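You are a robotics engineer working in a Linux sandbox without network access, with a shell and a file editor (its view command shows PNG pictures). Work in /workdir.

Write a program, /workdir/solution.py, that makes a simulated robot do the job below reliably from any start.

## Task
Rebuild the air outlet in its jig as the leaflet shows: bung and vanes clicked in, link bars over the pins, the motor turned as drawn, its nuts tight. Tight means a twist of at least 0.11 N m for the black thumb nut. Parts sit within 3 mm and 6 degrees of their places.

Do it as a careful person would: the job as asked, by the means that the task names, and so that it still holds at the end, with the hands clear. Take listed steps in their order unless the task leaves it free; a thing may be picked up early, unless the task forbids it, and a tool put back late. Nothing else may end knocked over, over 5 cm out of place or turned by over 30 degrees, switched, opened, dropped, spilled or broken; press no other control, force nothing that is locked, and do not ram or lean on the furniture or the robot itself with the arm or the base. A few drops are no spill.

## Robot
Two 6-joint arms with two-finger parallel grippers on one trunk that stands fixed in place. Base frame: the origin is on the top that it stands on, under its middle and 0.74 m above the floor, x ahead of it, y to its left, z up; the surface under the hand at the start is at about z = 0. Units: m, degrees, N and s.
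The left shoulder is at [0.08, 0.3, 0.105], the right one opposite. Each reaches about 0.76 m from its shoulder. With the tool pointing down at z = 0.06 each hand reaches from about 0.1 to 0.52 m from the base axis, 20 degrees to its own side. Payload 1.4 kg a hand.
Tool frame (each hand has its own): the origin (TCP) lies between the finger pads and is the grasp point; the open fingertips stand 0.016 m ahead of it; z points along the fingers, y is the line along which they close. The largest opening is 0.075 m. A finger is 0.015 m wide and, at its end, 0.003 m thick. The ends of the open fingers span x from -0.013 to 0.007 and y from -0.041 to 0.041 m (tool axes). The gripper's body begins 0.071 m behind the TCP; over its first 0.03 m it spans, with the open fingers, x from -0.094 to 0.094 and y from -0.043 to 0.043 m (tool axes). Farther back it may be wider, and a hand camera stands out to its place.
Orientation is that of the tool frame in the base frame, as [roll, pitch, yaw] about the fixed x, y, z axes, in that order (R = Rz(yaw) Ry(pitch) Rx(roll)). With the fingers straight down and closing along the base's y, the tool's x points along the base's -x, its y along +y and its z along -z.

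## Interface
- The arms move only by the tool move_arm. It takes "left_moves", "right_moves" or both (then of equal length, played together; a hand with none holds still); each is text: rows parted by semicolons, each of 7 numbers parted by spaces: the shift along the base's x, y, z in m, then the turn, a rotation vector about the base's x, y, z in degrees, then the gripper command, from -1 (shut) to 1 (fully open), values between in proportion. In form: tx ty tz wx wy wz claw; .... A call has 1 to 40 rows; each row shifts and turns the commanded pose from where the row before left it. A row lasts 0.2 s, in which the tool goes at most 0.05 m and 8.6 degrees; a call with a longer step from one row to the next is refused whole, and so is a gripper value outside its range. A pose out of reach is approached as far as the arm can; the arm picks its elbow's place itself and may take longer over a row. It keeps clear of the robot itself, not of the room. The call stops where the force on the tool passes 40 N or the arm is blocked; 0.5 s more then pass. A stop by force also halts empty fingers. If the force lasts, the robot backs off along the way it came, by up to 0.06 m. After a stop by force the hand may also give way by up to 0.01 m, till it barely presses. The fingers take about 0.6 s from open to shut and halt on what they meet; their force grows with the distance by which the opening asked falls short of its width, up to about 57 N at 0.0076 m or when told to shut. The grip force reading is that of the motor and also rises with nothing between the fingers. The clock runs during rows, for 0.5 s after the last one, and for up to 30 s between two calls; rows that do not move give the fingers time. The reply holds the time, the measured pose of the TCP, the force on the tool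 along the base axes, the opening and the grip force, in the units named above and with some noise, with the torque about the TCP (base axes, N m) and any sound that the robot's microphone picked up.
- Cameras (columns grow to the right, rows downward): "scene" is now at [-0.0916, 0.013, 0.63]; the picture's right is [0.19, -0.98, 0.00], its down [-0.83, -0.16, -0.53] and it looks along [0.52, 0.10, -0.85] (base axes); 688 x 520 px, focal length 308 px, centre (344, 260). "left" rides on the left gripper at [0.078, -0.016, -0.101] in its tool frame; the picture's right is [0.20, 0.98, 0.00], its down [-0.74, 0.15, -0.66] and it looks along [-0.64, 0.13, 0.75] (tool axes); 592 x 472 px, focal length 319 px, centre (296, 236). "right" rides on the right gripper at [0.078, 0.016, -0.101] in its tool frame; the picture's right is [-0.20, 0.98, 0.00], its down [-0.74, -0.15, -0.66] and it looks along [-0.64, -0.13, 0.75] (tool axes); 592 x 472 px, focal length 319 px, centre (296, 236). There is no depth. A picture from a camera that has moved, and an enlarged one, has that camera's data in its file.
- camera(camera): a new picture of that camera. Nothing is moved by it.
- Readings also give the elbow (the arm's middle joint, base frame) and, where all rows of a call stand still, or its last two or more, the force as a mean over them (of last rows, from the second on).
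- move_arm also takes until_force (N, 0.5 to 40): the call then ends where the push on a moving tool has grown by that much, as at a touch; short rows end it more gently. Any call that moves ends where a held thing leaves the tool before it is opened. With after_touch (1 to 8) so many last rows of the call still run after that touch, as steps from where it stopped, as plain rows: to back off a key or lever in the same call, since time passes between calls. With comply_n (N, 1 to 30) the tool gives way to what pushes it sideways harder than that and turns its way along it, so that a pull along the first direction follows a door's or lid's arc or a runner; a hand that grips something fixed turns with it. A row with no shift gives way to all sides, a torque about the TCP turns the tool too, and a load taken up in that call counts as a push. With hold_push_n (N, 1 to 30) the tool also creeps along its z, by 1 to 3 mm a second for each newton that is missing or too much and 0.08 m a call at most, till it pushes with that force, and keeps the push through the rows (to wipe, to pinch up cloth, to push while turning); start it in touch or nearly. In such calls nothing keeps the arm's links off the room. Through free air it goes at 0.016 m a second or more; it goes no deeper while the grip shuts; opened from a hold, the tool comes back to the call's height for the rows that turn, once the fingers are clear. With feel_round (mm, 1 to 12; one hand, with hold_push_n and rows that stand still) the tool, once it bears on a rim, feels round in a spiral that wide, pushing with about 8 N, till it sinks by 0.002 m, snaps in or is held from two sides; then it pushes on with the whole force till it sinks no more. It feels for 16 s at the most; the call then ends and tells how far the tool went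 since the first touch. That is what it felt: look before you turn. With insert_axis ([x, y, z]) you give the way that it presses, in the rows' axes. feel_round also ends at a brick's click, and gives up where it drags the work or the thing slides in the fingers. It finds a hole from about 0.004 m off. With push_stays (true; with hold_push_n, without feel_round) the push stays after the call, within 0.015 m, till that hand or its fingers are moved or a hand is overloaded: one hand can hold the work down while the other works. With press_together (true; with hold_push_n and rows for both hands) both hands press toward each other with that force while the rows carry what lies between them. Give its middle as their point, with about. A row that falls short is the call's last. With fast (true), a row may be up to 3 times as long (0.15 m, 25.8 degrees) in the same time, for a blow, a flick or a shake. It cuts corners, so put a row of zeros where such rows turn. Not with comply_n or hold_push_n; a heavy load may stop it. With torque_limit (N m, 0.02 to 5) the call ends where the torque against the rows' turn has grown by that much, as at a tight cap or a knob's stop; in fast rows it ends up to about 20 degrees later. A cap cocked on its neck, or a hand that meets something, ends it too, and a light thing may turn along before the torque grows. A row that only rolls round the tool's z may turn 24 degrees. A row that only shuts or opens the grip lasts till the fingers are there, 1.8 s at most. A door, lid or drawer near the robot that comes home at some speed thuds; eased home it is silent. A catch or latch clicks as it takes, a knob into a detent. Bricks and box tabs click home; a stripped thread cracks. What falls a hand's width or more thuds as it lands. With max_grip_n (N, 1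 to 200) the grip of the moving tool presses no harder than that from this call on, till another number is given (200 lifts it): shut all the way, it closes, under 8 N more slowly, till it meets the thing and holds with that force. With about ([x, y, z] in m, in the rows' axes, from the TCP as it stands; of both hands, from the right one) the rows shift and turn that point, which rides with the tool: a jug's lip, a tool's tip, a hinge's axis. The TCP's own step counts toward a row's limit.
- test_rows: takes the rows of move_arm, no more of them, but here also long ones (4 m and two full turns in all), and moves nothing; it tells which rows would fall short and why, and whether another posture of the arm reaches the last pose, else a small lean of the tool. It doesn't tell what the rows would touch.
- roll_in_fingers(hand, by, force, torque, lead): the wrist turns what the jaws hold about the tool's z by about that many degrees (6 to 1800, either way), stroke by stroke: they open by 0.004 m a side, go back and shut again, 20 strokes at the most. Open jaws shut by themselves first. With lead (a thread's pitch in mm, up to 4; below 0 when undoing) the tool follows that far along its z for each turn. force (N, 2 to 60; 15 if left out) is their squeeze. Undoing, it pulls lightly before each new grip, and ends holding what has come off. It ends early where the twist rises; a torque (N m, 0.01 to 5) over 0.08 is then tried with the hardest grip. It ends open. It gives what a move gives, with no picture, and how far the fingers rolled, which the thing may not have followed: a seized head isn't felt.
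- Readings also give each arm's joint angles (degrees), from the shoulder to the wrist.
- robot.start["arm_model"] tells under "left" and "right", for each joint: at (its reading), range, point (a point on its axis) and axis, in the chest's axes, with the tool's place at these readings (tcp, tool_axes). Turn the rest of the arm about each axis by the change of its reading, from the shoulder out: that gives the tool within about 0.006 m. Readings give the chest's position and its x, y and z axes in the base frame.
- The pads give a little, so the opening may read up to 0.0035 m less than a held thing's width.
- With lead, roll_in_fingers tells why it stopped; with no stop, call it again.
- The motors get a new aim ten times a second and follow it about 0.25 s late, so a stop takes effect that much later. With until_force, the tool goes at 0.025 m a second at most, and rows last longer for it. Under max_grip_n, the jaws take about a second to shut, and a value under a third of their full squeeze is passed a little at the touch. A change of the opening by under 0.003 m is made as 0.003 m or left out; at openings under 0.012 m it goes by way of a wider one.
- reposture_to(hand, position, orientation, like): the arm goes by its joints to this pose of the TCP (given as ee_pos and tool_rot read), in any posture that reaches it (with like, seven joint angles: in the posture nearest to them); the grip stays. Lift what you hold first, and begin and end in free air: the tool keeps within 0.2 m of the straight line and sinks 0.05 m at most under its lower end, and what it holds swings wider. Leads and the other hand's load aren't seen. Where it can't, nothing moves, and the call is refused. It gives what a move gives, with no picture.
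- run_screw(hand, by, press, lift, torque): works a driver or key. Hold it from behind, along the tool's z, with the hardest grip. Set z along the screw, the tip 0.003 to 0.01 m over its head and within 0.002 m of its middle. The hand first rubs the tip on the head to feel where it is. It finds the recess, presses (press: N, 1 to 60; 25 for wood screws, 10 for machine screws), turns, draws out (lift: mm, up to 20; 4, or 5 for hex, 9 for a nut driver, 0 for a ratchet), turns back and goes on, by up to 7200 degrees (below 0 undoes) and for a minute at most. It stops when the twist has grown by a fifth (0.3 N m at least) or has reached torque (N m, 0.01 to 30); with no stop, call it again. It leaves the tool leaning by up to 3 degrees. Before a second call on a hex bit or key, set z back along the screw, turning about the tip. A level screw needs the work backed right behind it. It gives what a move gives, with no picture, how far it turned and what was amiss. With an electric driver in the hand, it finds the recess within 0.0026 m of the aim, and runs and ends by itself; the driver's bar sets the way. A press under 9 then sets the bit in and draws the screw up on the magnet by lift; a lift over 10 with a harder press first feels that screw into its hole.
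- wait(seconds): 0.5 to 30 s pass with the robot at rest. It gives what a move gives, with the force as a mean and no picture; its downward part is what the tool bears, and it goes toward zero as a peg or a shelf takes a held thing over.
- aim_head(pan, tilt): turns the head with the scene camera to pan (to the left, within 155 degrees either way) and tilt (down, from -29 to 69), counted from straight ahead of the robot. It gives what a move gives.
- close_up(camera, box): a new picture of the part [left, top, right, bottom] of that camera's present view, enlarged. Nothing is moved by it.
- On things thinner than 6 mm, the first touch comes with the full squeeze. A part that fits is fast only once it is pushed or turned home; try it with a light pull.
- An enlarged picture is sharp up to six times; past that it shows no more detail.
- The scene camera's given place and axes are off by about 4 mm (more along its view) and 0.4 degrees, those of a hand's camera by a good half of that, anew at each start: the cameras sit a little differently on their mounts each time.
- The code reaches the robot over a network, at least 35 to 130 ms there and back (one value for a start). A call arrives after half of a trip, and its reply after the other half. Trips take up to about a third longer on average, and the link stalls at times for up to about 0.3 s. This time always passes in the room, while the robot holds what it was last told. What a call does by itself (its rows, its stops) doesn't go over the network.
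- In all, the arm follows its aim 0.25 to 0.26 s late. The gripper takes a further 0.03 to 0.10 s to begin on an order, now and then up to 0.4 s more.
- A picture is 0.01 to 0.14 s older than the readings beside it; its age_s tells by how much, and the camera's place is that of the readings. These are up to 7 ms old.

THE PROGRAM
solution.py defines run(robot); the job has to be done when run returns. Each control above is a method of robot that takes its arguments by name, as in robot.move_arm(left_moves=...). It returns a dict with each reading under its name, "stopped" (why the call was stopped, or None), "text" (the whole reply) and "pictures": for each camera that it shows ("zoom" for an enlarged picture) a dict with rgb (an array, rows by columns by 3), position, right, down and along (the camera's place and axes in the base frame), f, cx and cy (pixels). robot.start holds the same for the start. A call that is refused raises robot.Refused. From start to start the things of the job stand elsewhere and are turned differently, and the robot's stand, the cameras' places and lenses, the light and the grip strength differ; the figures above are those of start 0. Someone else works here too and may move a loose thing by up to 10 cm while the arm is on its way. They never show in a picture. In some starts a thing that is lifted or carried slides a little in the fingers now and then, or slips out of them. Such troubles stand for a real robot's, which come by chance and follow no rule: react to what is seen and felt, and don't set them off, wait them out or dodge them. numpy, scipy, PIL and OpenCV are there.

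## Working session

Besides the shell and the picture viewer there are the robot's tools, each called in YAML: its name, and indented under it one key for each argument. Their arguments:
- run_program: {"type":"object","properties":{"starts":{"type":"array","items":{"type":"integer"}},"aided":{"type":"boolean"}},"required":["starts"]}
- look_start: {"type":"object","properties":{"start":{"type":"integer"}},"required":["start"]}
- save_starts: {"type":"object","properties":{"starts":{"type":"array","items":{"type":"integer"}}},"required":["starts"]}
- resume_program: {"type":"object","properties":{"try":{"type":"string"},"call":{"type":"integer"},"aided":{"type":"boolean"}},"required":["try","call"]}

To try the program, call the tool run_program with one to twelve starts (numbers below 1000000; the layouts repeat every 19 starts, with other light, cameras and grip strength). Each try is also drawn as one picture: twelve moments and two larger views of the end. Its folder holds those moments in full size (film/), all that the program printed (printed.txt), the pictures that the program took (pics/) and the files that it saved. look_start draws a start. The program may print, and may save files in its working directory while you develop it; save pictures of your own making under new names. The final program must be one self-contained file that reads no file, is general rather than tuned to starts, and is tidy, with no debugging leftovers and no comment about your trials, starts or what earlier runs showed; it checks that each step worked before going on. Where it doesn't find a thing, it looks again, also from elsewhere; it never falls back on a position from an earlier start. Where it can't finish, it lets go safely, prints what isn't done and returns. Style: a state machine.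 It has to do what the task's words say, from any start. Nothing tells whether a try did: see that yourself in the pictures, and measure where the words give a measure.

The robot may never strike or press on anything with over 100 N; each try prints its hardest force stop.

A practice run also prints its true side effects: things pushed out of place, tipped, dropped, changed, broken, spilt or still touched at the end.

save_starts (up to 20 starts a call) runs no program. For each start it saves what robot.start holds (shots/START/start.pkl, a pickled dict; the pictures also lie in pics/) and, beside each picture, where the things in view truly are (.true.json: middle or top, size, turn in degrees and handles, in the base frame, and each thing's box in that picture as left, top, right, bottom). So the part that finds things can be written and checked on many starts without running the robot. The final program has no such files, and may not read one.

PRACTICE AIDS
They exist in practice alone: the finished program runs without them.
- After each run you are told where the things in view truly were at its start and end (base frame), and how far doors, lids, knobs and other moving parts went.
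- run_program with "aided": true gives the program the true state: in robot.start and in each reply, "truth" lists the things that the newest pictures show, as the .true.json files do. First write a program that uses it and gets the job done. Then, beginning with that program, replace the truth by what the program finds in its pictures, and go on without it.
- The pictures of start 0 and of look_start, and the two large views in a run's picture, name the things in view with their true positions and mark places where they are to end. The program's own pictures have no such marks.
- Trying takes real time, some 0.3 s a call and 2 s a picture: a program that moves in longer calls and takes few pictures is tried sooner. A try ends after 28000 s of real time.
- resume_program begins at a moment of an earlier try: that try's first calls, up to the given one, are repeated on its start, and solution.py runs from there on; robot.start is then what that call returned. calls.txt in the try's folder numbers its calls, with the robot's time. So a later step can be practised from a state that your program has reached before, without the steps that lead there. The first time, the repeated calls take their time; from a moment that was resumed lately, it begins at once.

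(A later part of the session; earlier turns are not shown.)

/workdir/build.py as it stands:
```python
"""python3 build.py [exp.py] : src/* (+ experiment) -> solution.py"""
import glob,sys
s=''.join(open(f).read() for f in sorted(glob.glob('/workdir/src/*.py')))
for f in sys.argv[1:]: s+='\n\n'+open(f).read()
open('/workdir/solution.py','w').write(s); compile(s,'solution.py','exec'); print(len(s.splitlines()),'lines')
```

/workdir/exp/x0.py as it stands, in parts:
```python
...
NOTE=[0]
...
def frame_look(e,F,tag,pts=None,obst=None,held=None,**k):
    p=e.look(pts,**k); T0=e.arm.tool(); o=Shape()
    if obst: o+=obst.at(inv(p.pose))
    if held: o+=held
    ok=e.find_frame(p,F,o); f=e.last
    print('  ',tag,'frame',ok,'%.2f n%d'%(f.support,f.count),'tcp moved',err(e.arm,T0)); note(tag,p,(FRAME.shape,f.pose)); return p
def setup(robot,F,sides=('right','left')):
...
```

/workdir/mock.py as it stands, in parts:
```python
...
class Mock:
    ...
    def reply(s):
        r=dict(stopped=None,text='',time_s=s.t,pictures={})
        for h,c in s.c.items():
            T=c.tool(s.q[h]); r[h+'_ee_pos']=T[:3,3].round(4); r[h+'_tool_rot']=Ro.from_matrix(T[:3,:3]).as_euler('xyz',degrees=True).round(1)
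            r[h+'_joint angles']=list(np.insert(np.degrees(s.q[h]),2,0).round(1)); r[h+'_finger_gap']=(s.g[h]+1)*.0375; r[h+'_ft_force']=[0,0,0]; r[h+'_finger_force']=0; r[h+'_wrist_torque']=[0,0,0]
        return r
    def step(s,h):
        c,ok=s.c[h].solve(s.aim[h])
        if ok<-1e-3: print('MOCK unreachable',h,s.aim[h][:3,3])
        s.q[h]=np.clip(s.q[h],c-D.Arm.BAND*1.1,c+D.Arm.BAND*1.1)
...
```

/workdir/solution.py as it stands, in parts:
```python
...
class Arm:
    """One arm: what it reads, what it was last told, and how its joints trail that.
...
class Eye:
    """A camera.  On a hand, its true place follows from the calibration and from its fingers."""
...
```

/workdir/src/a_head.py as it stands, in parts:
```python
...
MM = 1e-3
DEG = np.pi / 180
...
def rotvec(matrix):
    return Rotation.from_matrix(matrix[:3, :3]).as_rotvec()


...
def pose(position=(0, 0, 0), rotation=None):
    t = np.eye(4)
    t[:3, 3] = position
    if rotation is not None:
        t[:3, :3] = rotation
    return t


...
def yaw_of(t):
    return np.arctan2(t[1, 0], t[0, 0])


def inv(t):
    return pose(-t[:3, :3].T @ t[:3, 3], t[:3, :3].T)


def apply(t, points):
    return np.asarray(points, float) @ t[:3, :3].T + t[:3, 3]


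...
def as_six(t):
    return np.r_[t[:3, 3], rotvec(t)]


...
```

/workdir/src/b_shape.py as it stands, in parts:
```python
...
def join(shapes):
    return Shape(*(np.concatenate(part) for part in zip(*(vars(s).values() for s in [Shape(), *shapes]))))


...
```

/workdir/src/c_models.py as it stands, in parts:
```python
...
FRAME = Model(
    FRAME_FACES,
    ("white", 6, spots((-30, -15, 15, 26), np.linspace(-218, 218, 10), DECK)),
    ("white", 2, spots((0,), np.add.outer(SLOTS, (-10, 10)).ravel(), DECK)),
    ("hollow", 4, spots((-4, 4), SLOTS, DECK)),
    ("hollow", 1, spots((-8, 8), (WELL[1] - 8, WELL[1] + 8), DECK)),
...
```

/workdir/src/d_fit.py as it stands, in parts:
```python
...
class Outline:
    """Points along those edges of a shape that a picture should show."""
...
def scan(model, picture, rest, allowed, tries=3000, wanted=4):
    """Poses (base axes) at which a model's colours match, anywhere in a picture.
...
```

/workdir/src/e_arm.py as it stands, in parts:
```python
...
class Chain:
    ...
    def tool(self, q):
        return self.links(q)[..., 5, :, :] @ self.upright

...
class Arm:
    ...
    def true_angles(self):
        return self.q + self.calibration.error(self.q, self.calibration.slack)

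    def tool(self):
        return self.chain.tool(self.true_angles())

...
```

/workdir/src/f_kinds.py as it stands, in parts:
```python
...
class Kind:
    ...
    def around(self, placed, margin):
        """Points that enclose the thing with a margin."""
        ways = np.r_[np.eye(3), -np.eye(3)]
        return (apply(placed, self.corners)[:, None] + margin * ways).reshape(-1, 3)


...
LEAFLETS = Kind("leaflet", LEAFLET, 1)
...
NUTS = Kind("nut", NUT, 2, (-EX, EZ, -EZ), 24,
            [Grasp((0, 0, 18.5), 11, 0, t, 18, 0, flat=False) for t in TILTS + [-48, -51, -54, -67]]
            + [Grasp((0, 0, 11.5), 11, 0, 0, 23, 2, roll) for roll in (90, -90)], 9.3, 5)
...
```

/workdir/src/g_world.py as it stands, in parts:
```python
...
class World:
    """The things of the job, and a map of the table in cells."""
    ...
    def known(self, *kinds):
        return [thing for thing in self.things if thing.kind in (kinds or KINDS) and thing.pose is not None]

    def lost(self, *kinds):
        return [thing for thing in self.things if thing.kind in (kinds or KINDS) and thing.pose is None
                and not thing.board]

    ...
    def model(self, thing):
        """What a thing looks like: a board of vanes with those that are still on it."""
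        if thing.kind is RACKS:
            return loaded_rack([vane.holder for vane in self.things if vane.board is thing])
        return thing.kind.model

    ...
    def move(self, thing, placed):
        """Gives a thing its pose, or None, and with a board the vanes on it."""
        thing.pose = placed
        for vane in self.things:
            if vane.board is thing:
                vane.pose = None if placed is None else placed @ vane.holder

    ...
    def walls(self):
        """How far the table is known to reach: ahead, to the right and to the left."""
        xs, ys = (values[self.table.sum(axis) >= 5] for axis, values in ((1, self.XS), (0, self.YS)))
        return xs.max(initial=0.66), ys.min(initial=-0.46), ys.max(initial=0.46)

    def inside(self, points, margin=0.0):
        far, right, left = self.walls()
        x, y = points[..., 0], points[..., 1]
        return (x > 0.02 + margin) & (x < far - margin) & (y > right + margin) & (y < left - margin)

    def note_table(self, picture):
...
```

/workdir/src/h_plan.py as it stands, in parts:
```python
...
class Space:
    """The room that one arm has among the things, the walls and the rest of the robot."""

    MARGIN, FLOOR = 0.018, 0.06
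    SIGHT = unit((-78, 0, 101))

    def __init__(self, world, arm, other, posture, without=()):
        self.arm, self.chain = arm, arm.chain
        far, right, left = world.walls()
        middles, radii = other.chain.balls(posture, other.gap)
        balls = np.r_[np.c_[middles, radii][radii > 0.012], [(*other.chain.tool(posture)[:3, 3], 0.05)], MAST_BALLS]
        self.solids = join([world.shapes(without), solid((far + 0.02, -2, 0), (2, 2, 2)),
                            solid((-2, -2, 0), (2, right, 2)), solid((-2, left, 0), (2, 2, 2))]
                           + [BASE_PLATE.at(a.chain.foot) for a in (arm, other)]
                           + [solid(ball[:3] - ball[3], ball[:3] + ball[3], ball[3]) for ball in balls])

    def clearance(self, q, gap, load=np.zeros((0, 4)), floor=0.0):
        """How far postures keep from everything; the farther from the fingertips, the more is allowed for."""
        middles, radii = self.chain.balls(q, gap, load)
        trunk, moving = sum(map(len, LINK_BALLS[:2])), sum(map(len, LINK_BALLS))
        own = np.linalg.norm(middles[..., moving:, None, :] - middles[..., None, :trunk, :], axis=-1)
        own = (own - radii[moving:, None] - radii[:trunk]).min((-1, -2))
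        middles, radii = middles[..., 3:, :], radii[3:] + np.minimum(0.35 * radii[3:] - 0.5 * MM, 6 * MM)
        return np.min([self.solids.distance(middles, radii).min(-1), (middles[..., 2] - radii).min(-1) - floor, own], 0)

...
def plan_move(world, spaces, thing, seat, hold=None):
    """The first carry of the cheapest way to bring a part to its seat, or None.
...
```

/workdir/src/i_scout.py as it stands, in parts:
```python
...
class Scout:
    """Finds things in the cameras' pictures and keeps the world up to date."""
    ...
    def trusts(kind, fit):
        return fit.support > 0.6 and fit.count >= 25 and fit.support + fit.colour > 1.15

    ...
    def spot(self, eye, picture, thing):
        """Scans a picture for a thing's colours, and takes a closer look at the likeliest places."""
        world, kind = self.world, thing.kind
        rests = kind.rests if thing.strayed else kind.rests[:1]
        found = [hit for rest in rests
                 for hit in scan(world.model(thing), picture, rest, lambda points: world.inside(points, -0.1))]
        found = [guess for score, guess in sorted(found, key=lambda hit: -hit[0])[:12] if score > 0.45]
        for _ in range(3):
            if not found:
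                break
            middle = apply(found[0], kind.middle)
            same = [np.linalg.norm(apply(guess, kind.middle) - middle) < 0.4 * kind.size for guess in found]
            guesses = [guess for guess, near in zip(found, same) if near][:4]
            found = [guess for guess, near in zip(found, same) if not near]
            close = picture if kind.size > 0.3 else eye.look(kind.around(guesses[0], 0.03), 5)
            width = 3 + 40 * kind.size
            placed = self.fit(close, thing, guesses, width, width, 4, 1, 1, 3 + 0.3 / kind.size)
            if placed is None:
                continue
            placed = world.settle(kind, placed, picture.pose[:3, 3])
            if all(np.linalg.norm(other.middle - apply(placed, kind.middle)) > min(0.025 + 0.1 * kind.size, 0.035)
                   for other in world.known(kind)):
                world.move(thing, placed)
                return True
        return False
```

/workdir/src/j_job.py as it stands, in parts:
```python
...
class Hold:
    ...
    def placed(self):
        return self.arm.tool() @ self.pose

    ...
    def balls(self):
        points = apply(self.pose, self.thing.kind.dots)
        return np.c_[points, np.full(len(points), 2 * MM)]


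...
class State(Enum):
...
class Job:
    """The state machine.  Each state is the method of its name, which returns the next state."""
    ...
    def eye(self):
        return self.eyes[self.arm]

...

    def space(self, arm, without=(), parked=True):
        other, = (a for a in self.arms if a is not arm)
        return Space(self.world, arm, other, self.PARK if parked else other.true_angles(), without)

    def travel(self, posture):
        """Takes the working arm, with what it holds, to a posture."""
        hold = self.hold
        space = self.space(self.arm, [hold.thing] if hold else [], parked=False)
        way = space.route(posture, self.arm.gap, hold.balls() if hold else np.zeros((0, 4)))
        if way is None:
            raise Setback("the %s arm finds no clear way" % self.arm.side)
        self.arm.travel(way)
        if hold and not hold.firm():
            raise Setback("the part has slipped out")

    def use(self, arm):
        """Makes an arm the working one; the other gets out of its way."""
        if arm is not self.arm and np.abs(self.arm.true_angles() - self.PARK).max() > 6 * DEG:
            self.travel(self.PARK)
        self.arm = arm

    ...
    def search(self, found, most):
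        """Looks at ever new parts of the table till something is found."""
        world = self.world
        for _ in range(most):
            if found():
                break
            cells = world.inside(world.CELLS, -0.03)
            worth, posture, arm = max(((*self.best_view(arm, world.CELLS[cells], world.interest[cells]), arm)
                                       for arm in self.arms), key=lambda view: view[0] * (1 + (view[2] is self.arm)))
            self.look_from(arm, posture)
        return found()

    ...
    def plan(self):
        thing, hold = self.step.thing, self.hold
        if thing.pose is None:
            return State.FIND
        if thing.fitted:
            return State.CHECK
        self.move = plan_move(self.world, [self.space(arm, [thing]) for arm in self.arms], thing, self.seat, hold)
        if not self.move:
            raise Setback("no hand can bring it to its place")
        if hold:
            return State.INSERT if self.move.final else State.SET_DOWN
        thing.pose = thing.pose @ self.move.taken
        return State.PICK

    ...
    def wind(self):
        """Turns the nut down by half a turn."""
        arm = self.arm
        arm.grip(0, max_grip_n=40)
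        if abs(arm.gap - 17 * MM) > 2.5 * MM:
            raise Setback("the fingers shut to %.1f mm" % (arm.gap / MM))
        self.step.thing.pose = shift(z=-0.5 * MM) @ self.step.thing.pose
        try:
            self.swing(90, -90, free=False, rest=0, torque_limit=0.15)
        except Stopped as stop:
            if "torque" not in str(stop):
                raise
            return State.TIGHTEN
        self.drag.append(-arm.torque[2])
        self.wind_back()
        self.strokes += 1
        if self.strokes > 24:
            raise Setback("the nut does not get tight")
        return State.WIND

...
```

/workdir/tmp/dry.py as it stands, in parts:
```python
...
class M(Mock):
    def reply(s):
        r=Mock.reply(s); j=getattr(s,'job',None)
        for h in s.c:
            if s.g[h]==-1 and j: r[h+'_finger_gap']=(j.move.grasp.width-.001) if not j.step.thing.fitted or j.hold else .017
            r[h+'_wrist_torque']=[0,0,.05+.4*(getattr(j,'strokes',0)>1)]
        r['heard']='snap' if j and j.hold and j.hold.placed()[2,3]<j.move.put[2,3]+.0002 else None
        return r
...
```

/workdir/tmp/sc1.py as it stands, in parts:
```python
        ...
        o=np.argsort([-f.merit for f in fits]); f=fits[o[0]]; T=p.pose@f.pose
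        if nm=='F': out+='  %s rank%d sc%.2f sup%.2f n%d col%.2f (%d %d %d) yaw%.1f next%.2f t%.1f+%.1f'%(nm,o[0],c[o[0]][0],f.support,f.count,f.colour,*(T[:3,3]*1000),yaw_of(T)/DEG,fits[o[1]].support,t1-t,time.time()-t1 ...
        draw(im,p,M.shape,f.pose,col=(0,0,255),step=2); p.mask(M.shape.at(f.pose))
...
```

View /workdir/tmp/a.png

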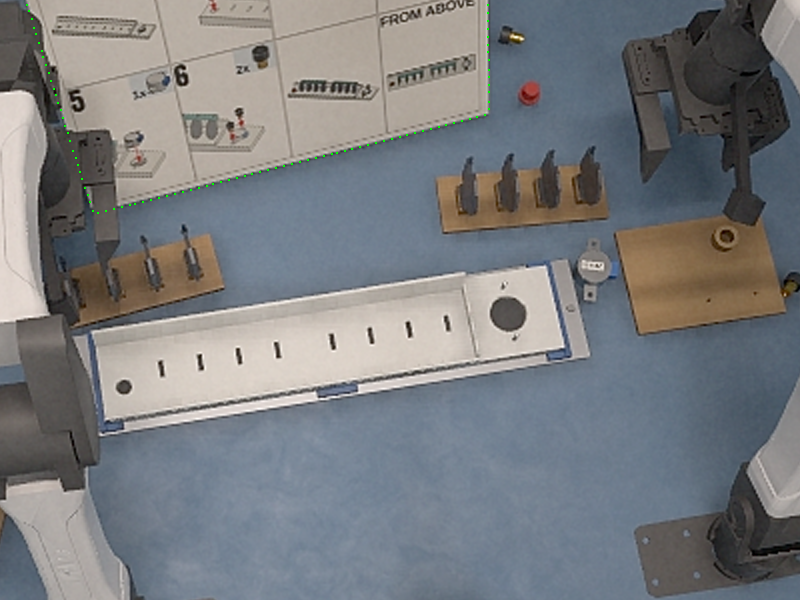

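```bash
cd /workdir && python3 - <<'EOF'
def sub(f,a,b,n=1):
    s=open(f).read(); assert a in s,(f,a); open(f,'w').write(s.replace(a,b,n))
sub('src/f_kinds.py','TILTS + [-48, -51, -54, -67]]','TILTS + [-48, -51, -54, -67, 132, 129, 126, 113]]')
sub('src/h_plan.py','''    MARGIN, FLOOR = 0.018, 0.06
''','''    MARGIN, FLOOR = 0.018, 0.06
    NO_LOAD = np.zeros((0, 4))
''')
sub('src/h_plan.py','def __init__(self, world, arm, other, posture, without=()):\n        self.arm, self.chain = arm, arm.chain','def __init__(self, world, arm, other, posture, without=(), caution=1.0):\n        self.arm, self.chain, self.caution = arm, arm.chain, caution')
sub('src/h_plan.py','load=np.zeros((0, 4)), floor=0.0','load=NO_LOAD, floor=0.0')
sub('src/h_plan.py','radii[3:] + np.minimum(0.35 * radii[3:] - 0.5 * MM, 6 * MM)','radii[3:] + self.caution * np.minimum(0.35 * radii[3:], 6 * MM) - 0.5 * MM')
sub('src/j_job.py','''    def space(self, arm, without=(), parked=True):
        other, = (a for a in self.arms if a is not arm)
        return Space(self.world, arm, other, self.PARK if parked else other.true_angles(), without)
''','''    def space(self, arm, without=(), parked=True, caution=1.0):
        other, = (a for a in self.arms if a is not arm)
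        return Space(self.world, arm, other, self.PARK if parked else other.true_angles(), without, caution)
''')
sub('src/j_job.py','hold.balls() if hold else np.zeros((0, 4))','hold.balls() if hold else Space.NO_LOAD')
sub('src/j_job.py','''        self.move = plan_move(self.world, [self.space(arm, [thing]) for arm in self.arms], thing, self.seat, hold)
        if not self.move:
            raise''','''        for caution in (1, 0.4, -0.2):
            spaces = [self.space(arm, [thing], caution=caution) for arm in self.arms]
            self.move = plan_move(self.world, spaces, thing, self.seat, hold)
            if self.move:
                break
        else:
            raise''')
EOF
python3 tmp/dry.py 17 | uniq -c | cut -c5-900
cat > exp/dbg.py <<'EOF'
# ---- development hooks (never part of the final program)
import pickle,time,sys
np.set_printoptions(precision=1,suppress=True,linewidth=200)
LOGF=open('log.txt','w'); T0=time.time(); DUMP=[]; NOTE=[0]; JOB=[None]; SAVE=[True]
def L(*a):
    j=JOB[0]; print('%4d'%CALLS[0],*a,file=LOGF,flush=True)
def six(T): return as_six(T)*np.r_[[1000]*3,[1/DEG]*3]
def note(tag,pic,*items):
    im=np.ascontiguousarray((255*(pic.rgb[:,:,::-1]/255.)**.6).astype(np.uint8))
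    for sh,T in items:
        o=Outline(sh,T,pic,step=4,most=3000)
        for p,b in zip(np.round(o.pixels).astype(int),o.border): im[p[1],p[0]]=(0,0,255) if b else (0,255,255)
    NOTE[0]+=1; cv2.putText(im,'%d c%d %s'%(NOTE[0],CALLS[0],tag),(4,14),0,.5,(0,255,255),1); cv2.imwrite('n%03d.jpg'%NOTE[0],im,[1,88]); return 'n%03d'%NOTE[0]
CALLS=[0]
class Counted:
    def __init__(s,r): s.r=r; s.start=r.start; s.Refused=r.Refused
    def __getattr__(s,n):
        def f(**k):
            r=getattr(s.r,n)(**k); CALLS[0]+=1
            if r.get('heard') or r.get('stopped'): L('   !!',r.get('heard'),r.get('stopped'))
            return r
        return f
_look=Eye.look
def look(s,*a,**k):
    p=_look(s,*a,**k); p.call=CALLS[0]; p.eye=s; return p
Eye.look=look
_locate=locate
def locate(model,picture,guess,doubt,obstacles=None,tries=1000):
    f=_locate(model,picture,guess,doubt,obstacles,tries); who=sys._getframe(1).f_code.co_name
    LAST.append((model,picture,guess,f)); return f
LAST=[]
_fit=Scout.fit
def fit(s,picture,thing,guesses,*doubts):
    LAST.clear(); r=_fit(s,picture,thing,guesses,*doubts); m,p,g,f=max(LAST,key=lambda x:x[3].merit); T=p.pose@f.pose
    L('   fit',thing.kind.name,'OK' if r is not None else 'NO','sup %.2f n%d col %.2f'%(f.support,f.count,f.colour),'at',apply(T,thing.kind.middle)*1000,'yaw %.0f up %.2f'%(yaw_of(T)/DEG,T[2,2]),'moved',six(inv(g)@f.pose),note(thing.kind.name,p,(m.shape,f.pose)))
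    DUMP.append(dict(what='fit',call=p.call,eye=p.eye.name,cast=p.eye.cast,pose=p.pose,kind=thing.kind.name,T=T,sup=f.support,n=f.count,col=f.colour,ok=r is not None,doubts=doubts,guesses=guesses)); return r
Scout.fit=fit
_ff=Eye.find_frame
def ff(s,picture,frame,obstacles=None):
    t=s.arm.tool(); ok=_ff(s,picture,frame,obstacles); f=s.last; u=s.arm.tool()
    L('   frame',ok,'%.2f n%d'%(f.support,f.count),'tcp moved',(u[:3,3]-t[:3,3])*1000,rotvec(u@inv(t))/DEG,note('frame',picture,(FRAME.shape,f.pose)) if not ok or f.support<.85 else ''); return ok
Eye.find_frame=ff
_nt=World.note_table
def nt(s,p):
    _nt(s,p); DUMP.append(dict(what='survey',call=p.call,eye=p.eye.name,cast=p.eye.cast,pose=p.pose,covered=np.packbits(p.covered))); L('  survey',p.eye.name,p.pose[:3,3]*1000,'walls',np.array(s.walls())*1000,'lost',[t.kind.name for t in s.lost()])
World.note_table=nt
_lal=Job.look_at_load
def lal(s,*d):
    h=s.hold; H=h.pose; LAST.clear(); r=_lal(s,*d); fs=[x for x in LAST if x[0] is h.thing.kind.model]; p=fs[0][1]
    L('   held',' '.join('%.2f/%.2f'%(x[3].support,x[3].colour) for x in fs),'shift',(h.placed()[:3,3]-(h.arm.tool()@H)[:3,3])*1000,rotvec(inv(H)@h.pose)/DEG,note('held',p,(fs[0][0].shape,inv(s.eye.mount)@h.pose)))
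    DUMP.append(dict(what='held',call=p.call,eye=p.eye.name,cast=p.eye.cast,pose=p.pose,kind=h.thing.kind.name,H0=H,H=h.pose,mount=s.eye.mount,gap=h.arm.gap,pads=h.grasp.pads,grasp=h.grasp.pose)); return r
Job.look_at_load=lal
def where(j):
    a=j.arm; r=a.reply; o='F%s gap %.1f'%(np.array(r[a.side+'_ft_force']),a.gap*1000)
    if j.hold and j.move: d=j.hold.placed()@inv(j.move.put); o='off %s %s '%((j.hold.placed()[:3,3]-j.move.put[:3,3])*1000,rotvec(d)/DEG)+o
    return o
for _n in ('steer','press'):
    def _w(f,n):
        def g(s,goal,*a,**k):
            f(s,goal,*a,**k); t=s.tool(); L('     ',n,('%.0f'%np.linalg.norm(a[0])) if n=='press' else (t[:3,3]-goal[:3,3])*1000,where(JOB[0]))
        return g
    setattr(Arm,_n,_w(getattr(Arm,_n),_n))
_send=Arm.send
def send(s,aims,**k):
    try: _send(s,aims,**k)
    finally:
        if sys._getframe(1).f_code.co_name=='tighten' or 'torque_limit' in k and 0: L('      twist',s.torque*100,'yaw %.1f'%(yaw_of(s.tool())/DEG))
Arm.send=send
for _s in State:
    if _s is State.DONE: continue
    def _w(f,n):
        def g(s):
            JOB[0]=s; L(s.step.name,n,'t%.0f real%.0f'%(s.arm.reply['time_s'],time.time()-T0),s.arm.side,where(s))
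            try: r=f(s)
            except Exception as e: L('  SETBACK',repr(e)); raise
            finally: pickle.dump(DUMP,open('dump.pkl','wb'))
            if n=='plan' and r in (State.PICK,State.INSERT,State.SET_DOWN):
                m=s.move; L('  move',m.arm.side,'final' if m.final else 'relay','cost %.1f'%m.cost,'to',m.put[:3,3]*1000,'lean %.0f>%.0f'%tuple(np.arccos(-(T@m.grasp.pose)[2,2])/DEG for T in (s.step.thing.pose,m.put)))
            if n=='wind': L('      torque',s.drag[-1:],'z %.2f'%(s.step.thing.pose[2,3]*1000))
            return r
        return g
    setattr(Job,_s.name.lower(),_w(getattr(Job,_s.name.lower()),_s.name.lower()))
def run(robot):
    j=Job(Counted(robot)); j.run(); print('calls',CALLS[0],'real %.0f'%(time.time()-T0))
EOF
cat > exp/surv.py <<'EOF'
def _stop(s):
    w=s.world
    for t in w.things:
        if not t.board: L('WORLD',t.kind.name,None if t.pose is None else (t.middle*1000,round(yaw_of(t.pose)/DEG)))
    pickle.dump(dict(things=[(t.kind.name,t.pose) for t in w.things],table=w.table,bare=w.bare),open('world.pkl','wb'))
    print('lost',[t.kind.name for t in w.lost()])
    l=w.known(LEAFLETS)
    if l:
        for a in s.arms: s.use(a); s.travel(s.PARK)
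        cv2.imwrite('leaf.png',s.scene.look(LEAFLETS.around(l[0].pose,.01),6).rgb[:,:,::-1])
    return State.DONE
Job.choose=_stop
EOF
python3 build.py exp/dbg.py exp/surv.py && timeout 500 python3 mock.py 0 2>&1 | tail -n 12; head -n 30 tmp/log.txt | cut -c1-200
```

```text
  1 The outlet is rebuilt.
  1 17: | bu r(547,-195 l14)>(157,-41 l14) c4.7 | bu l(159,-37 l14)>(302,258 l14) c0.3 vl10 c0.1 vl10 c0.1 vl10 c0.2 vl10 c0.3 vr14 c1.4 vr14 c0.9 vr10 c0.5 vr10 c0.3 | li l(198,465 l4)>(335,167 l4) c0.1 | li l(244,446 l14)>(335,1 l14) c0.7 | mo r(349,-219 l15)>(316,-125 l15) c0.9 | nu r(619,-193 l42)>(159,-40 l42) c11.9 | nu l(167,-27 l41)>(336,-123 l48) c3.7 | nu r(310,-406 l14)>(163,-146 l0) c5.3 | nu r(166,-151 l35)>(282,-120 l54) c1.4 t29 sim549 calls 273
2171 lines
drain bung, survey: the left camera does not find the frame
lost ['motor', 'bung', 'nut', 'nut']
calls 78 real 24
   0 drain bung survey t0 real0 left F[ 0.1  0.2 -0.7] gap 74.9
   1   survey scene [-91.6  13.  630. ] walls [ 800. -560.  680.] lost ['frame', 'leaflet', 'vane board', 'vane board', 'link board', 'motor board', 'link bar', 'link bar', 'motor', 'bung', 'nut', 'nu
   1    fit frame OK sup 1.00 n96 col 0.88 at [318.7  56.4  27.6] yaw -0 up 1.00 moved [-0.1 -0.3  8.1 -0.2 -0.1  0.1] n001
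   1    fit leaflet OK sup 0.96 n93 col 0.98 at [645.9 -19.3 137.8] yaw 5 up 1.00 moved [-5.7 10.4  7.3 -0.8 -0.3 -1.4] n002
   2    fit vane board OK sup 0.87 n115 col 0.69 at [477.1 226.8  39.5] yaw -4 up 1.00 moved [-2.3 -0.9  1.5  0.1 -0.1 -5.9] n003
   3    fit vane board OK sup 0.90 n133 col 0.68 at [ 437.1 -173.9   40.9] yaw 174 up 1.00 moved [ 1.6  0.3  2.9 -0.3  0.4  3. ] n004
   4    fit link board OK sup 0.60 n43 col 0.68 at [ 409.1 -363.6   10.3] yaw 179 up 1.00 moved [-1.1  0.2  1.8  0.2  0.5  6.9] n005
   5    fit motor board NO sup 0.27 n19 col 0.62 at [-76.  200.8  10.1] yaw 0 up 1.00 moved [ 1.6 -7.5  0.1  0.   0.   0.1] n006
   6    fit motor board OK sup 0.70 n38 col 0.65 at [-108.1 -179.4   15.4] yaw 179 up 1.00 moved [35.  19.8  5.4  1.   0.1 17.1] n007
   7    fit link bar NO sup 0.89 n23 col 0.57 at [449.8 479.    4.3] yaw -22 up 1.00 moved [-2.   3.   0.3 -0.  -0.1 -2.1] n008
   8    fit nut NO sup 0.83 n5 col 0.28 at [ 517.2 -115.7    8.1] yaw -125 up 0.00 moved [-0.9 -0.8  0.2  1.3  0.   0. ] n009
  13   survey scene [-91.6  13.  630. ] walls [ 800. -560.  680.] lost ['link bar', 'link bar', 'motor', 'bung', 'nut', 'nut']
  14    fit link bar NO sup 0.95 n24 col 0.61 at [451.1 481.8   4. ] yaw 158 up 1.00 moved [ 1.3 -0.3 -0.  -0.   0.1  2.7] n010
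  15    fit link bar NO sup 0.72 n19 col 0.42 at [430.9 434.7   4.4] yaw 158 up 1.00 moved [ 2.1 -2.8  0.4 -0.   0.   0.2] n011
  17    frame False 0.24 n47 tcp moved [0. 0. 0.] [0. 0. 0.] n012
  17   survey left [ 72.8 115.8 270.1] walls [ 840. -560.  680.] lost ['link bar', 'link bar', 'motor', 'bung', 'nut', 'nut']
  18    fit link bar NO sup 0.52 n17 col 0.96 at [457.6 281.9   5.6] yaw -44 up 1.00 moved [ 3.5  1.7  1.6  0.1 -0.  -3.6] n013
  19    fit link bar NO sup 0.43 n14 col 0.96 at [537.8 378.2   1.5] yaw -42 up 1.00 moved [-6.3 -4.2 -2.5  0.1 -0.  -4. ] n014
  20    fit link bar NO sup 0.54 n16 col 0.92 at [583.2 430.1   5.2] yaw 138 up 1.00 moved [10.3 -4.4  1.2 -0.2  0.1 -0.8] n015
  21    fit motor NO sup 0.38 n33 col 0.60 at [232.2  86.    9.7] yaw -16 up 1.00 moved [-2.6 -0.9 -1.3  0.   0.   6.3] n016
  22    fit motor NO sup 0.25 n21 col 0.61 at [212.6  56.4  10.8] yaw -121 up 1.00 moved [-4.9 -2.1 -0.2  0.  -0.  -5.6] n017
  23    fit motor NO sup 0.52 n16 col 0.46 at [194.7  66.2  10.4] yaw 180 up 1.00 moved [ 0.5 -4.8 -0.6  0.  -0.2  5.9] n018
  24    fit nut NO sup 0.33 n3 col 0.38 at [ 427.5 -150.1    8.3] yaw 57 up 0.00 moved [-0.7 -1.7 -4.5 -6.6  0.  -0. ] n019
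  25    fit nut NO sup 0.80 n4 col 0.43 at [ 414.5 -237.5    9.1] yaw 12 up 0.00 moved [ 0.1 -0.4 -3.7 -9.   0.  -0. ] n020
  26    fit nut NO sup 0.64 n10 col 0.49 at [ 390.7 -230.4    4. ] yaw -165 up -0.00 moved [-5.   3.6  3.1 -3.1 -0.   0. ] n021
  28    frame False 0.13 n14 tcp moved [0. 0. 0.] [0. 0. 0.] n022
  28   survey left [319.1 263.3 230.2] walls [ 840. -560.  680.] lost ['link bar', 'link bar', 'motor', 'bung', 'nut', 'nut']
  29    fit link bar OK sup 0.72 n29 col 0.69 at [531.6 363.1  10.8] yaw -76 up 1.00 moved [ 2.9  8.3  6.8 -0.1 -0.3 -0.9] n023
  30    fit link bar NO sup 0.56 n37 col 0.98 at [557.3 311.7   0.9] yaw 104 up 1.00 moved [-0.6 15.8 -3.1  0.1 -0.   2.8] n024
  31    fit link bar NO sup 0.50 n28 col 0.56 at [625.6 329.2   4.4] yaw -76 up 1.00 moved [-0.  -6.   0.4 -0.   0.1 -2.5] n025
```

```bash
cd /workdir && python3 - <<'EOF'
def sub(f,a,b,n=1):
    s=open(f).read(); assert a in s,(f,a); open(f,'w').write(s.replace(a,b,n))
sub('src/g_world.py','''    def inside(self, points, margin=0.0):
        far, right, left = self.walls()
        x, y = points[..., 0], points[..., 1]
        return (x > 0.02 + margin) & (x < far - margin) & (y > right + margin) & (y < left - margin)
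''','''    def inside(self, points, margin=0.08):
        """Which points lie on the table, or so little beyond what is known of it."""
        far, right, left = self.walls()
        x, y = points[..., 0], points[..., 1]
        return (x > 0.01) & (x < far + margin) & (y > right - margin) & (y < left + margin)
''')
sub('src/i_scout.py','''        found = [hit for rest in rests
                 for hit in scan(world.model(thing), picture, rest, lambda points: world.inside(points, -0.1))]''','''        found = [hit for rest in rests for hit in scan(world.model(thing), picture, rest, world.inside)]''')
sub('src/j_job.py','world.inside(world.CELLS, -0.03)','world.inside(world.CELLS, 0.03)')
sub('src/i_scout.py','fit.support > 0.6 and fit.count >= 25 and fit.support + fit.colour > 1.15','fit.support > (0.6 if kind is MOTORS else 0.8) and fit.count >= 20 and fit.support + fit.colour > 1.15')
EOF
python3 build.py exp/dbg.py exp/surv.py
```

```text
2171 lines
```

run_program:
  starts: [6,7,8,9]

```text
start 6: the program ran to its end; ended at 82 s after 57 calls; force stops 0; side effects: none; picture: runs/020_start6/film.png
truly, at the start (base frame, m): link bar middle [0.323, 0.397, 0.021], turned -79.0 degrees; link bar middle [0.372, 0.406, 0.021], turned -79.0 degrees; swing motor middle [0.152, -0.381, 0.011], turned 113.0 degrees; air vane middle [0.42, 0.205, 0.042], turned -83.0 degrees; air vane middle [0.425, 0.165, 0.042], turned -83.0 degrees; air vane middle [0.43, 0.126, 0.042], turned -83.0 degrees; air vane middle [0.435, 0.086, 0.042], turned -83.0 degrees; air vane middle [0.447, -0.122, 0.042], turned -88.0 degrees; air vane middle [0.448, -0.162, 0.042], turned -88.0 degrees; air vane middle [0.449, -0.202, 0.042], turned -88.0 degrees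; air vane middle [0.45, -0.242, 0.042], turned -88.0 degrees; black thumb nut middle [0.291, -0.435, 0.017], turned -101.0 degrees; black thumb nut middle [0.531, -0.398, 0.009], turned -64.0 degrees; drain bung middle [0.18, -0.197, 0.013], turned -155.0 degrees; motor board middle [0.343, -0.37, 0.01], turned -90.0 degrees; link board middle [0.347, 0.401, 0.009], turned -79.0 degrees
truly, at the end (base frame, m): link bar middle [0.323, 0.397, 0.021], turned -79.0 degrees; link bar middle [0.372, 0.406, 0.021], turned -79.0 degrees; swing motor middle [0.152, -0.381, 0.011], turned 113.0 degrees; air vane middle [0.42, 0.205, 0.042], turned -83.0 degrees; air vane middle [0.425, 0.165, 0.042], turned -83.0 degrees; air vane middle [0.43, 0.126, 0.042], turned -83.0 degrees; air vane middle [0.435, 0.086, 0.042], turned -83.0 degrees; air vane middle [0.447, -0.122, 0.042], turned -88.0 degrees; air vane middle [0.448, -0.162, 0.042], turned -88.0 degrees; air vane middle [0.449, -0.202, 0.042], turned -88.0 degrees; air vane middle [0.45, -0.242, 0.042], turned -88.0 degrees; black thumb nut middle [0.291, -0.435, 0.017], turned -101.0 degrees; black thumb nut middle [0.531, -0.398, 0.009], turned -64.0 degrees; drain bung middle [0.18, -0.197, 0.013], turned -155.0 degrees; motor board middle [0.343, -0.37, 0.01], turned -90.0 degrees; link board middle [0.347, 0.401, 0.009], turned -79.0 degrees
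lost []
calls 57 real 101

start 7: the program ran to its end; ended at 134 s after 75 calls; force stops 0; side effects: none; picture: runs/020_start7/film.png
truly, at the start (base frame, m): link bar middle [0.299, 0.346, 0.021], turned -93.0 degrees; link bar middle [0.349, 0.344, 0.021], turned -93.0 degrees; swing motor middle [0.129, -0.45, 0.011], turned -1.0 degrees; air vane middle [0.412, 0.22, 0.042], turned -79.0 degrees; air vane middle [0.419, 0.181, 0.042], turned -79.0 degrees; air vane middle [0.426, 0.141, 0.042], turned -79.0 degrees; air vane middle [0.434, 0.102, 0.042], turned -79.0 degrees; air vane middle [0.479, -0.035, 0.042], turned -105.0 degrees; air vane middle [0.469, -0.074, 0.042], turned -105.0 degrees; air vane middle [0.458, -0.112, 0.042], turned -105.0 degrees; air vane middle [0.448, -0.151, 0.042], turned -105.0 degrees; black thumb nut middle [0.469, -0.29, 0.009], turned -141.0 degrees; black thumb nut middle [0.267, -0.265, 0.009], turned -39.0 degrees; drain bung middle [0.505, -0.243, 0.013], turned -88.0 degrees; link board middle [0.324, 0.345, 0.009], turned -93.0 degrees; motor board middle [0.343, -0.37, 0.01], turned -90.0 degrees
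truly, at the end (base frame, m): link bar middle [0.299, 0.346, 0.021], turned -93.0 degrees; link bar middle [0.349, 0.344, 0.021], turned -93.0 degrees; swing motor middle [0.129, -0.45, 0.011], turned -1.0 degrees; air vane middle [0.412, 0.22, 0.042], turned -79.0 degrees; air vane middle [0.419, 0.181, 0.042], turned -79.0 degrees; air vane middle [0.426, 0.141, 0.042], turned -79.0 degrees; air vane middle [0.434, 0.102, 0.042], turned -79.0 degrees; air vane middle [0.479, -0.035, 0.042], turned -105.0 degrees; air vane middle [0.469, -0.074, 0.042], turned -105.0 degrees; air vane middle [0.458, -0.112, 0.042], turned -105.0 degrees; air vane middle [0.448, -0.151, 0.042], turned -105.0 degrees; black thumb nut middle [0.469, -0.29, 0.009], turned -141.0 degrees; black thumb nut middle [0.267, -0.265, 0.009], turned -39.0 degrees; drain bung middle [0.505, -0.243, 0.013], turned -88.0 degrees; link board middle [0.324, 0.345, 0.009], turned -93.0 degrees; motor board middle [0.343, -0.37, 0.01], turned -90.0 degrees
lost []
calls 75 real 135

start 8: the program ran to its end; ended at 109 s after 73 calls; force stops 0; side effects: none; picture: runs/020_start8/film.png
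truly, at the start (base frame, m): link bar middle [0.23, 0.424, 0.021], turned -111.0 degrees; link bar middle [0.277, 0.406, 0.021], turned -111.0 degrees; swing motor middle [0.183, -0.276, 0.011], turned -40.0 degrees; air vane middle [0.484, 0.26, 0.042], turned -85.0 degrees; air vane middle [0.488, 0.22, 0.042], turned -85.0 degrees; air vane middle [0.491, 0.181, 0.042], turned -85.0 degrees; air vane middle [0.495, 0.141, 0.042], turned -85.0 degrees; air vane middle [0.44, -0.034, 0.042], turned -65.0 degrees; air vane middle [0.456, -0.071, 0.042], turned -65.0 degrees; air vane middle [0.473, -0.107, 0.042], turned -65.0 degrees; air vane middle [0.49, -0.143, 0.042], turned -65.0 degrees; black thumb nut middle [0.466, -0.294, 0.009], turned -172.0 degrees; black thumb nut middle [0.243, -0.395, 0.009], turned -148.0 degrees; drain bung middle [0.416, -0.217, 0.013], turned -50.0 degrees; motor board middle [0.343, -0.37, 0.01], turned -90.0 degrees; vane board middle [0.493, 0.201, 0.01], turned -85.0 degrees
truly, at the end (base frame, m): link bar middle [0.23, 0.424, 0.021], turned -111.0 degrees; link bar middle [0.277, 0.406, 0.021], turned -111.0 degrees; swing motor middle [0.183, -0.276, 0.011], turned -40.0 degrees; air vane middle [0.488, 0.22, 0.042], turned -85.0 degrees; air vane middle [0.491, 0.181, 0.042], turned -85.0 degrees; air vane middle [0.495, 0.141, 0.042], turned -85.0 degrees; air vane middle [0.44, -0.034, 0.042], turned -65.0 degrees; air vane middle [0.456, -0.071, 0.042], turned -65.0 degrees; air vane middle [0.473, -0.107, 0.042], turned -65.0 degrees; air vane middle [0.49, -0.143, 0.042], turned -65.0 degrees; black thumb nut middle [0.466, -0.294, 0.009], turned -172.0 degrees; black thumb nut middle [0.243, -0.395,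 0.009], turned -148.0 degrees; drain bung middle [0.416, -0.217, 0.013], turned -50.0 degrees; motor board middle [0.343, -0.37, 0.01], turned -90.0 degrees; link board middle [0.254, 0.415, 0.009], turned -111.0 degrees; vane board middle [0.493, 0.201, 0.01], turned -85.0 degrees
lost []
calls 73 real 129

start 9: the program ran to its end; ended at 82 s after 59 calls; force stops 0; side effects: none; picture: runs/020_start9/film.png
truly, at the start (base frame, m): link bar middle [0.342, 0.396, 0.021], turned -79.0 degrees; link bar middle [0.392, 0.406, 0.021], turned -79.0 degrees; swing motor middle [0.59, -0.401, 0.011], turned 32.0 degrees; air vane middle [0.43, 0.206, 0.042], turned -78.0 degrees; air vane middle [0.438, 0.167, 0.042], turned -78.0 degrees; air vane middle [0.446, 0.128, 0.042], turned -78.0 degrees; air vane middle [0.454, 0.089, 0.042], turned -78.0 degrees; air vane middle [0.412, -0.045, 0.042], turned -76.0 degrees; air vane middle [0.422, -0.083, 0.042], turned -76.0 degrees; air vane middle [0.432, -0.122, 0.042], turned -76.0 degrees; air vane middle [0.442, -0.161, 0.042], turned -76.0 degrees; black thumb nut middle [0.468, -0.276, 0.009], turned 58.0 degrees; black thumb nut middle [0.249, -0.31, 0.009], turned -93.0 degrees; drain bung middle [0.58, -0.258, 0.013], turned 73.0 degrees; motor board middle [0.343, -0.37, 0.01], turned -90.0 degrees; link board middle [0.367, 0.401, 0.009], turned -79.0 degrees
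truly, at the end (base frame, m): link bar middle [0.342, 0.396, 0.021], turned -79.0 degrees; link bar middle [0.392, 0.406, 0.021], turned -79.0 degrees; swing motor middle [0.59, -0.401, 0.011], turned 32.0 degrees; air vane middle [0.43, 0.206, 0.042], turned -78.0 degrees; air vane middle [0.438, 0.167, 0.042], turned -78.0 degrees; air vane middle [0.446, 0.128, 0.042], turned -78.0 degrees; air vane middle [0.454, 0.089, 0.042], turned -78.0 degrees; air vane middle [0.412, -0.045, 0.042], turned -76.0 degrees; air vane middle [0.422, -0.083, 0.042], turned -76.0 degrees; air vane middle [0.432, -0.122, 0.042], turned -76.0 degrees; air vane middle [0.442, -0.161, 0.042], turned -76.0 degrees; black thumb nut middle [0.468, -0.276, 0.009], turned 58.0 degrees; black thumb nut middle [0.249, -0.31, 0.009], turned -93.0 degrees; drain bung middle [0.58, -0.258, 0.013], turned 73.0 degrees; motor board middle [0.343, -0.37, 0.01], turned -90.0 degrees; link board middle [0.367, 0.401, 0.009], turned -79.0 degrees
lost []
calls 59 real 103
```

```bash
cd /workdir && ls && wc -l src/* exp/*
```

```text
build.py
dev.py
exp
fit_boards.py
fit_fingers.py
fit_frame.py
fit_parts.py
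fit_vane.py
fit_vane2.py
kin.py
lib0.py
mock.py
mont.py
pics
runs
shots
solution.py
src
start0
t1.py
tmp
   110 src/a_head.py
   187 src/b_shape.py
   138 src/c_models.py
   340 src/d_fit.py
   346 src/e_arm.py
   107 src/f_kinds.py
   120 src/g_world.py
   189 src/h_plan.py
    92 src/i_scout.py
   442 src/j_job.py
    84 exp/dbg.py
    37 exp/e1.py
    33 exp/e2.py
    25 exp/e3.py
    38 exp/e4.py
    99 exp/e5.py
     6 exp/e6.py
    12 exp/surv.py
    42 exp/x0.py
  2447 total
```

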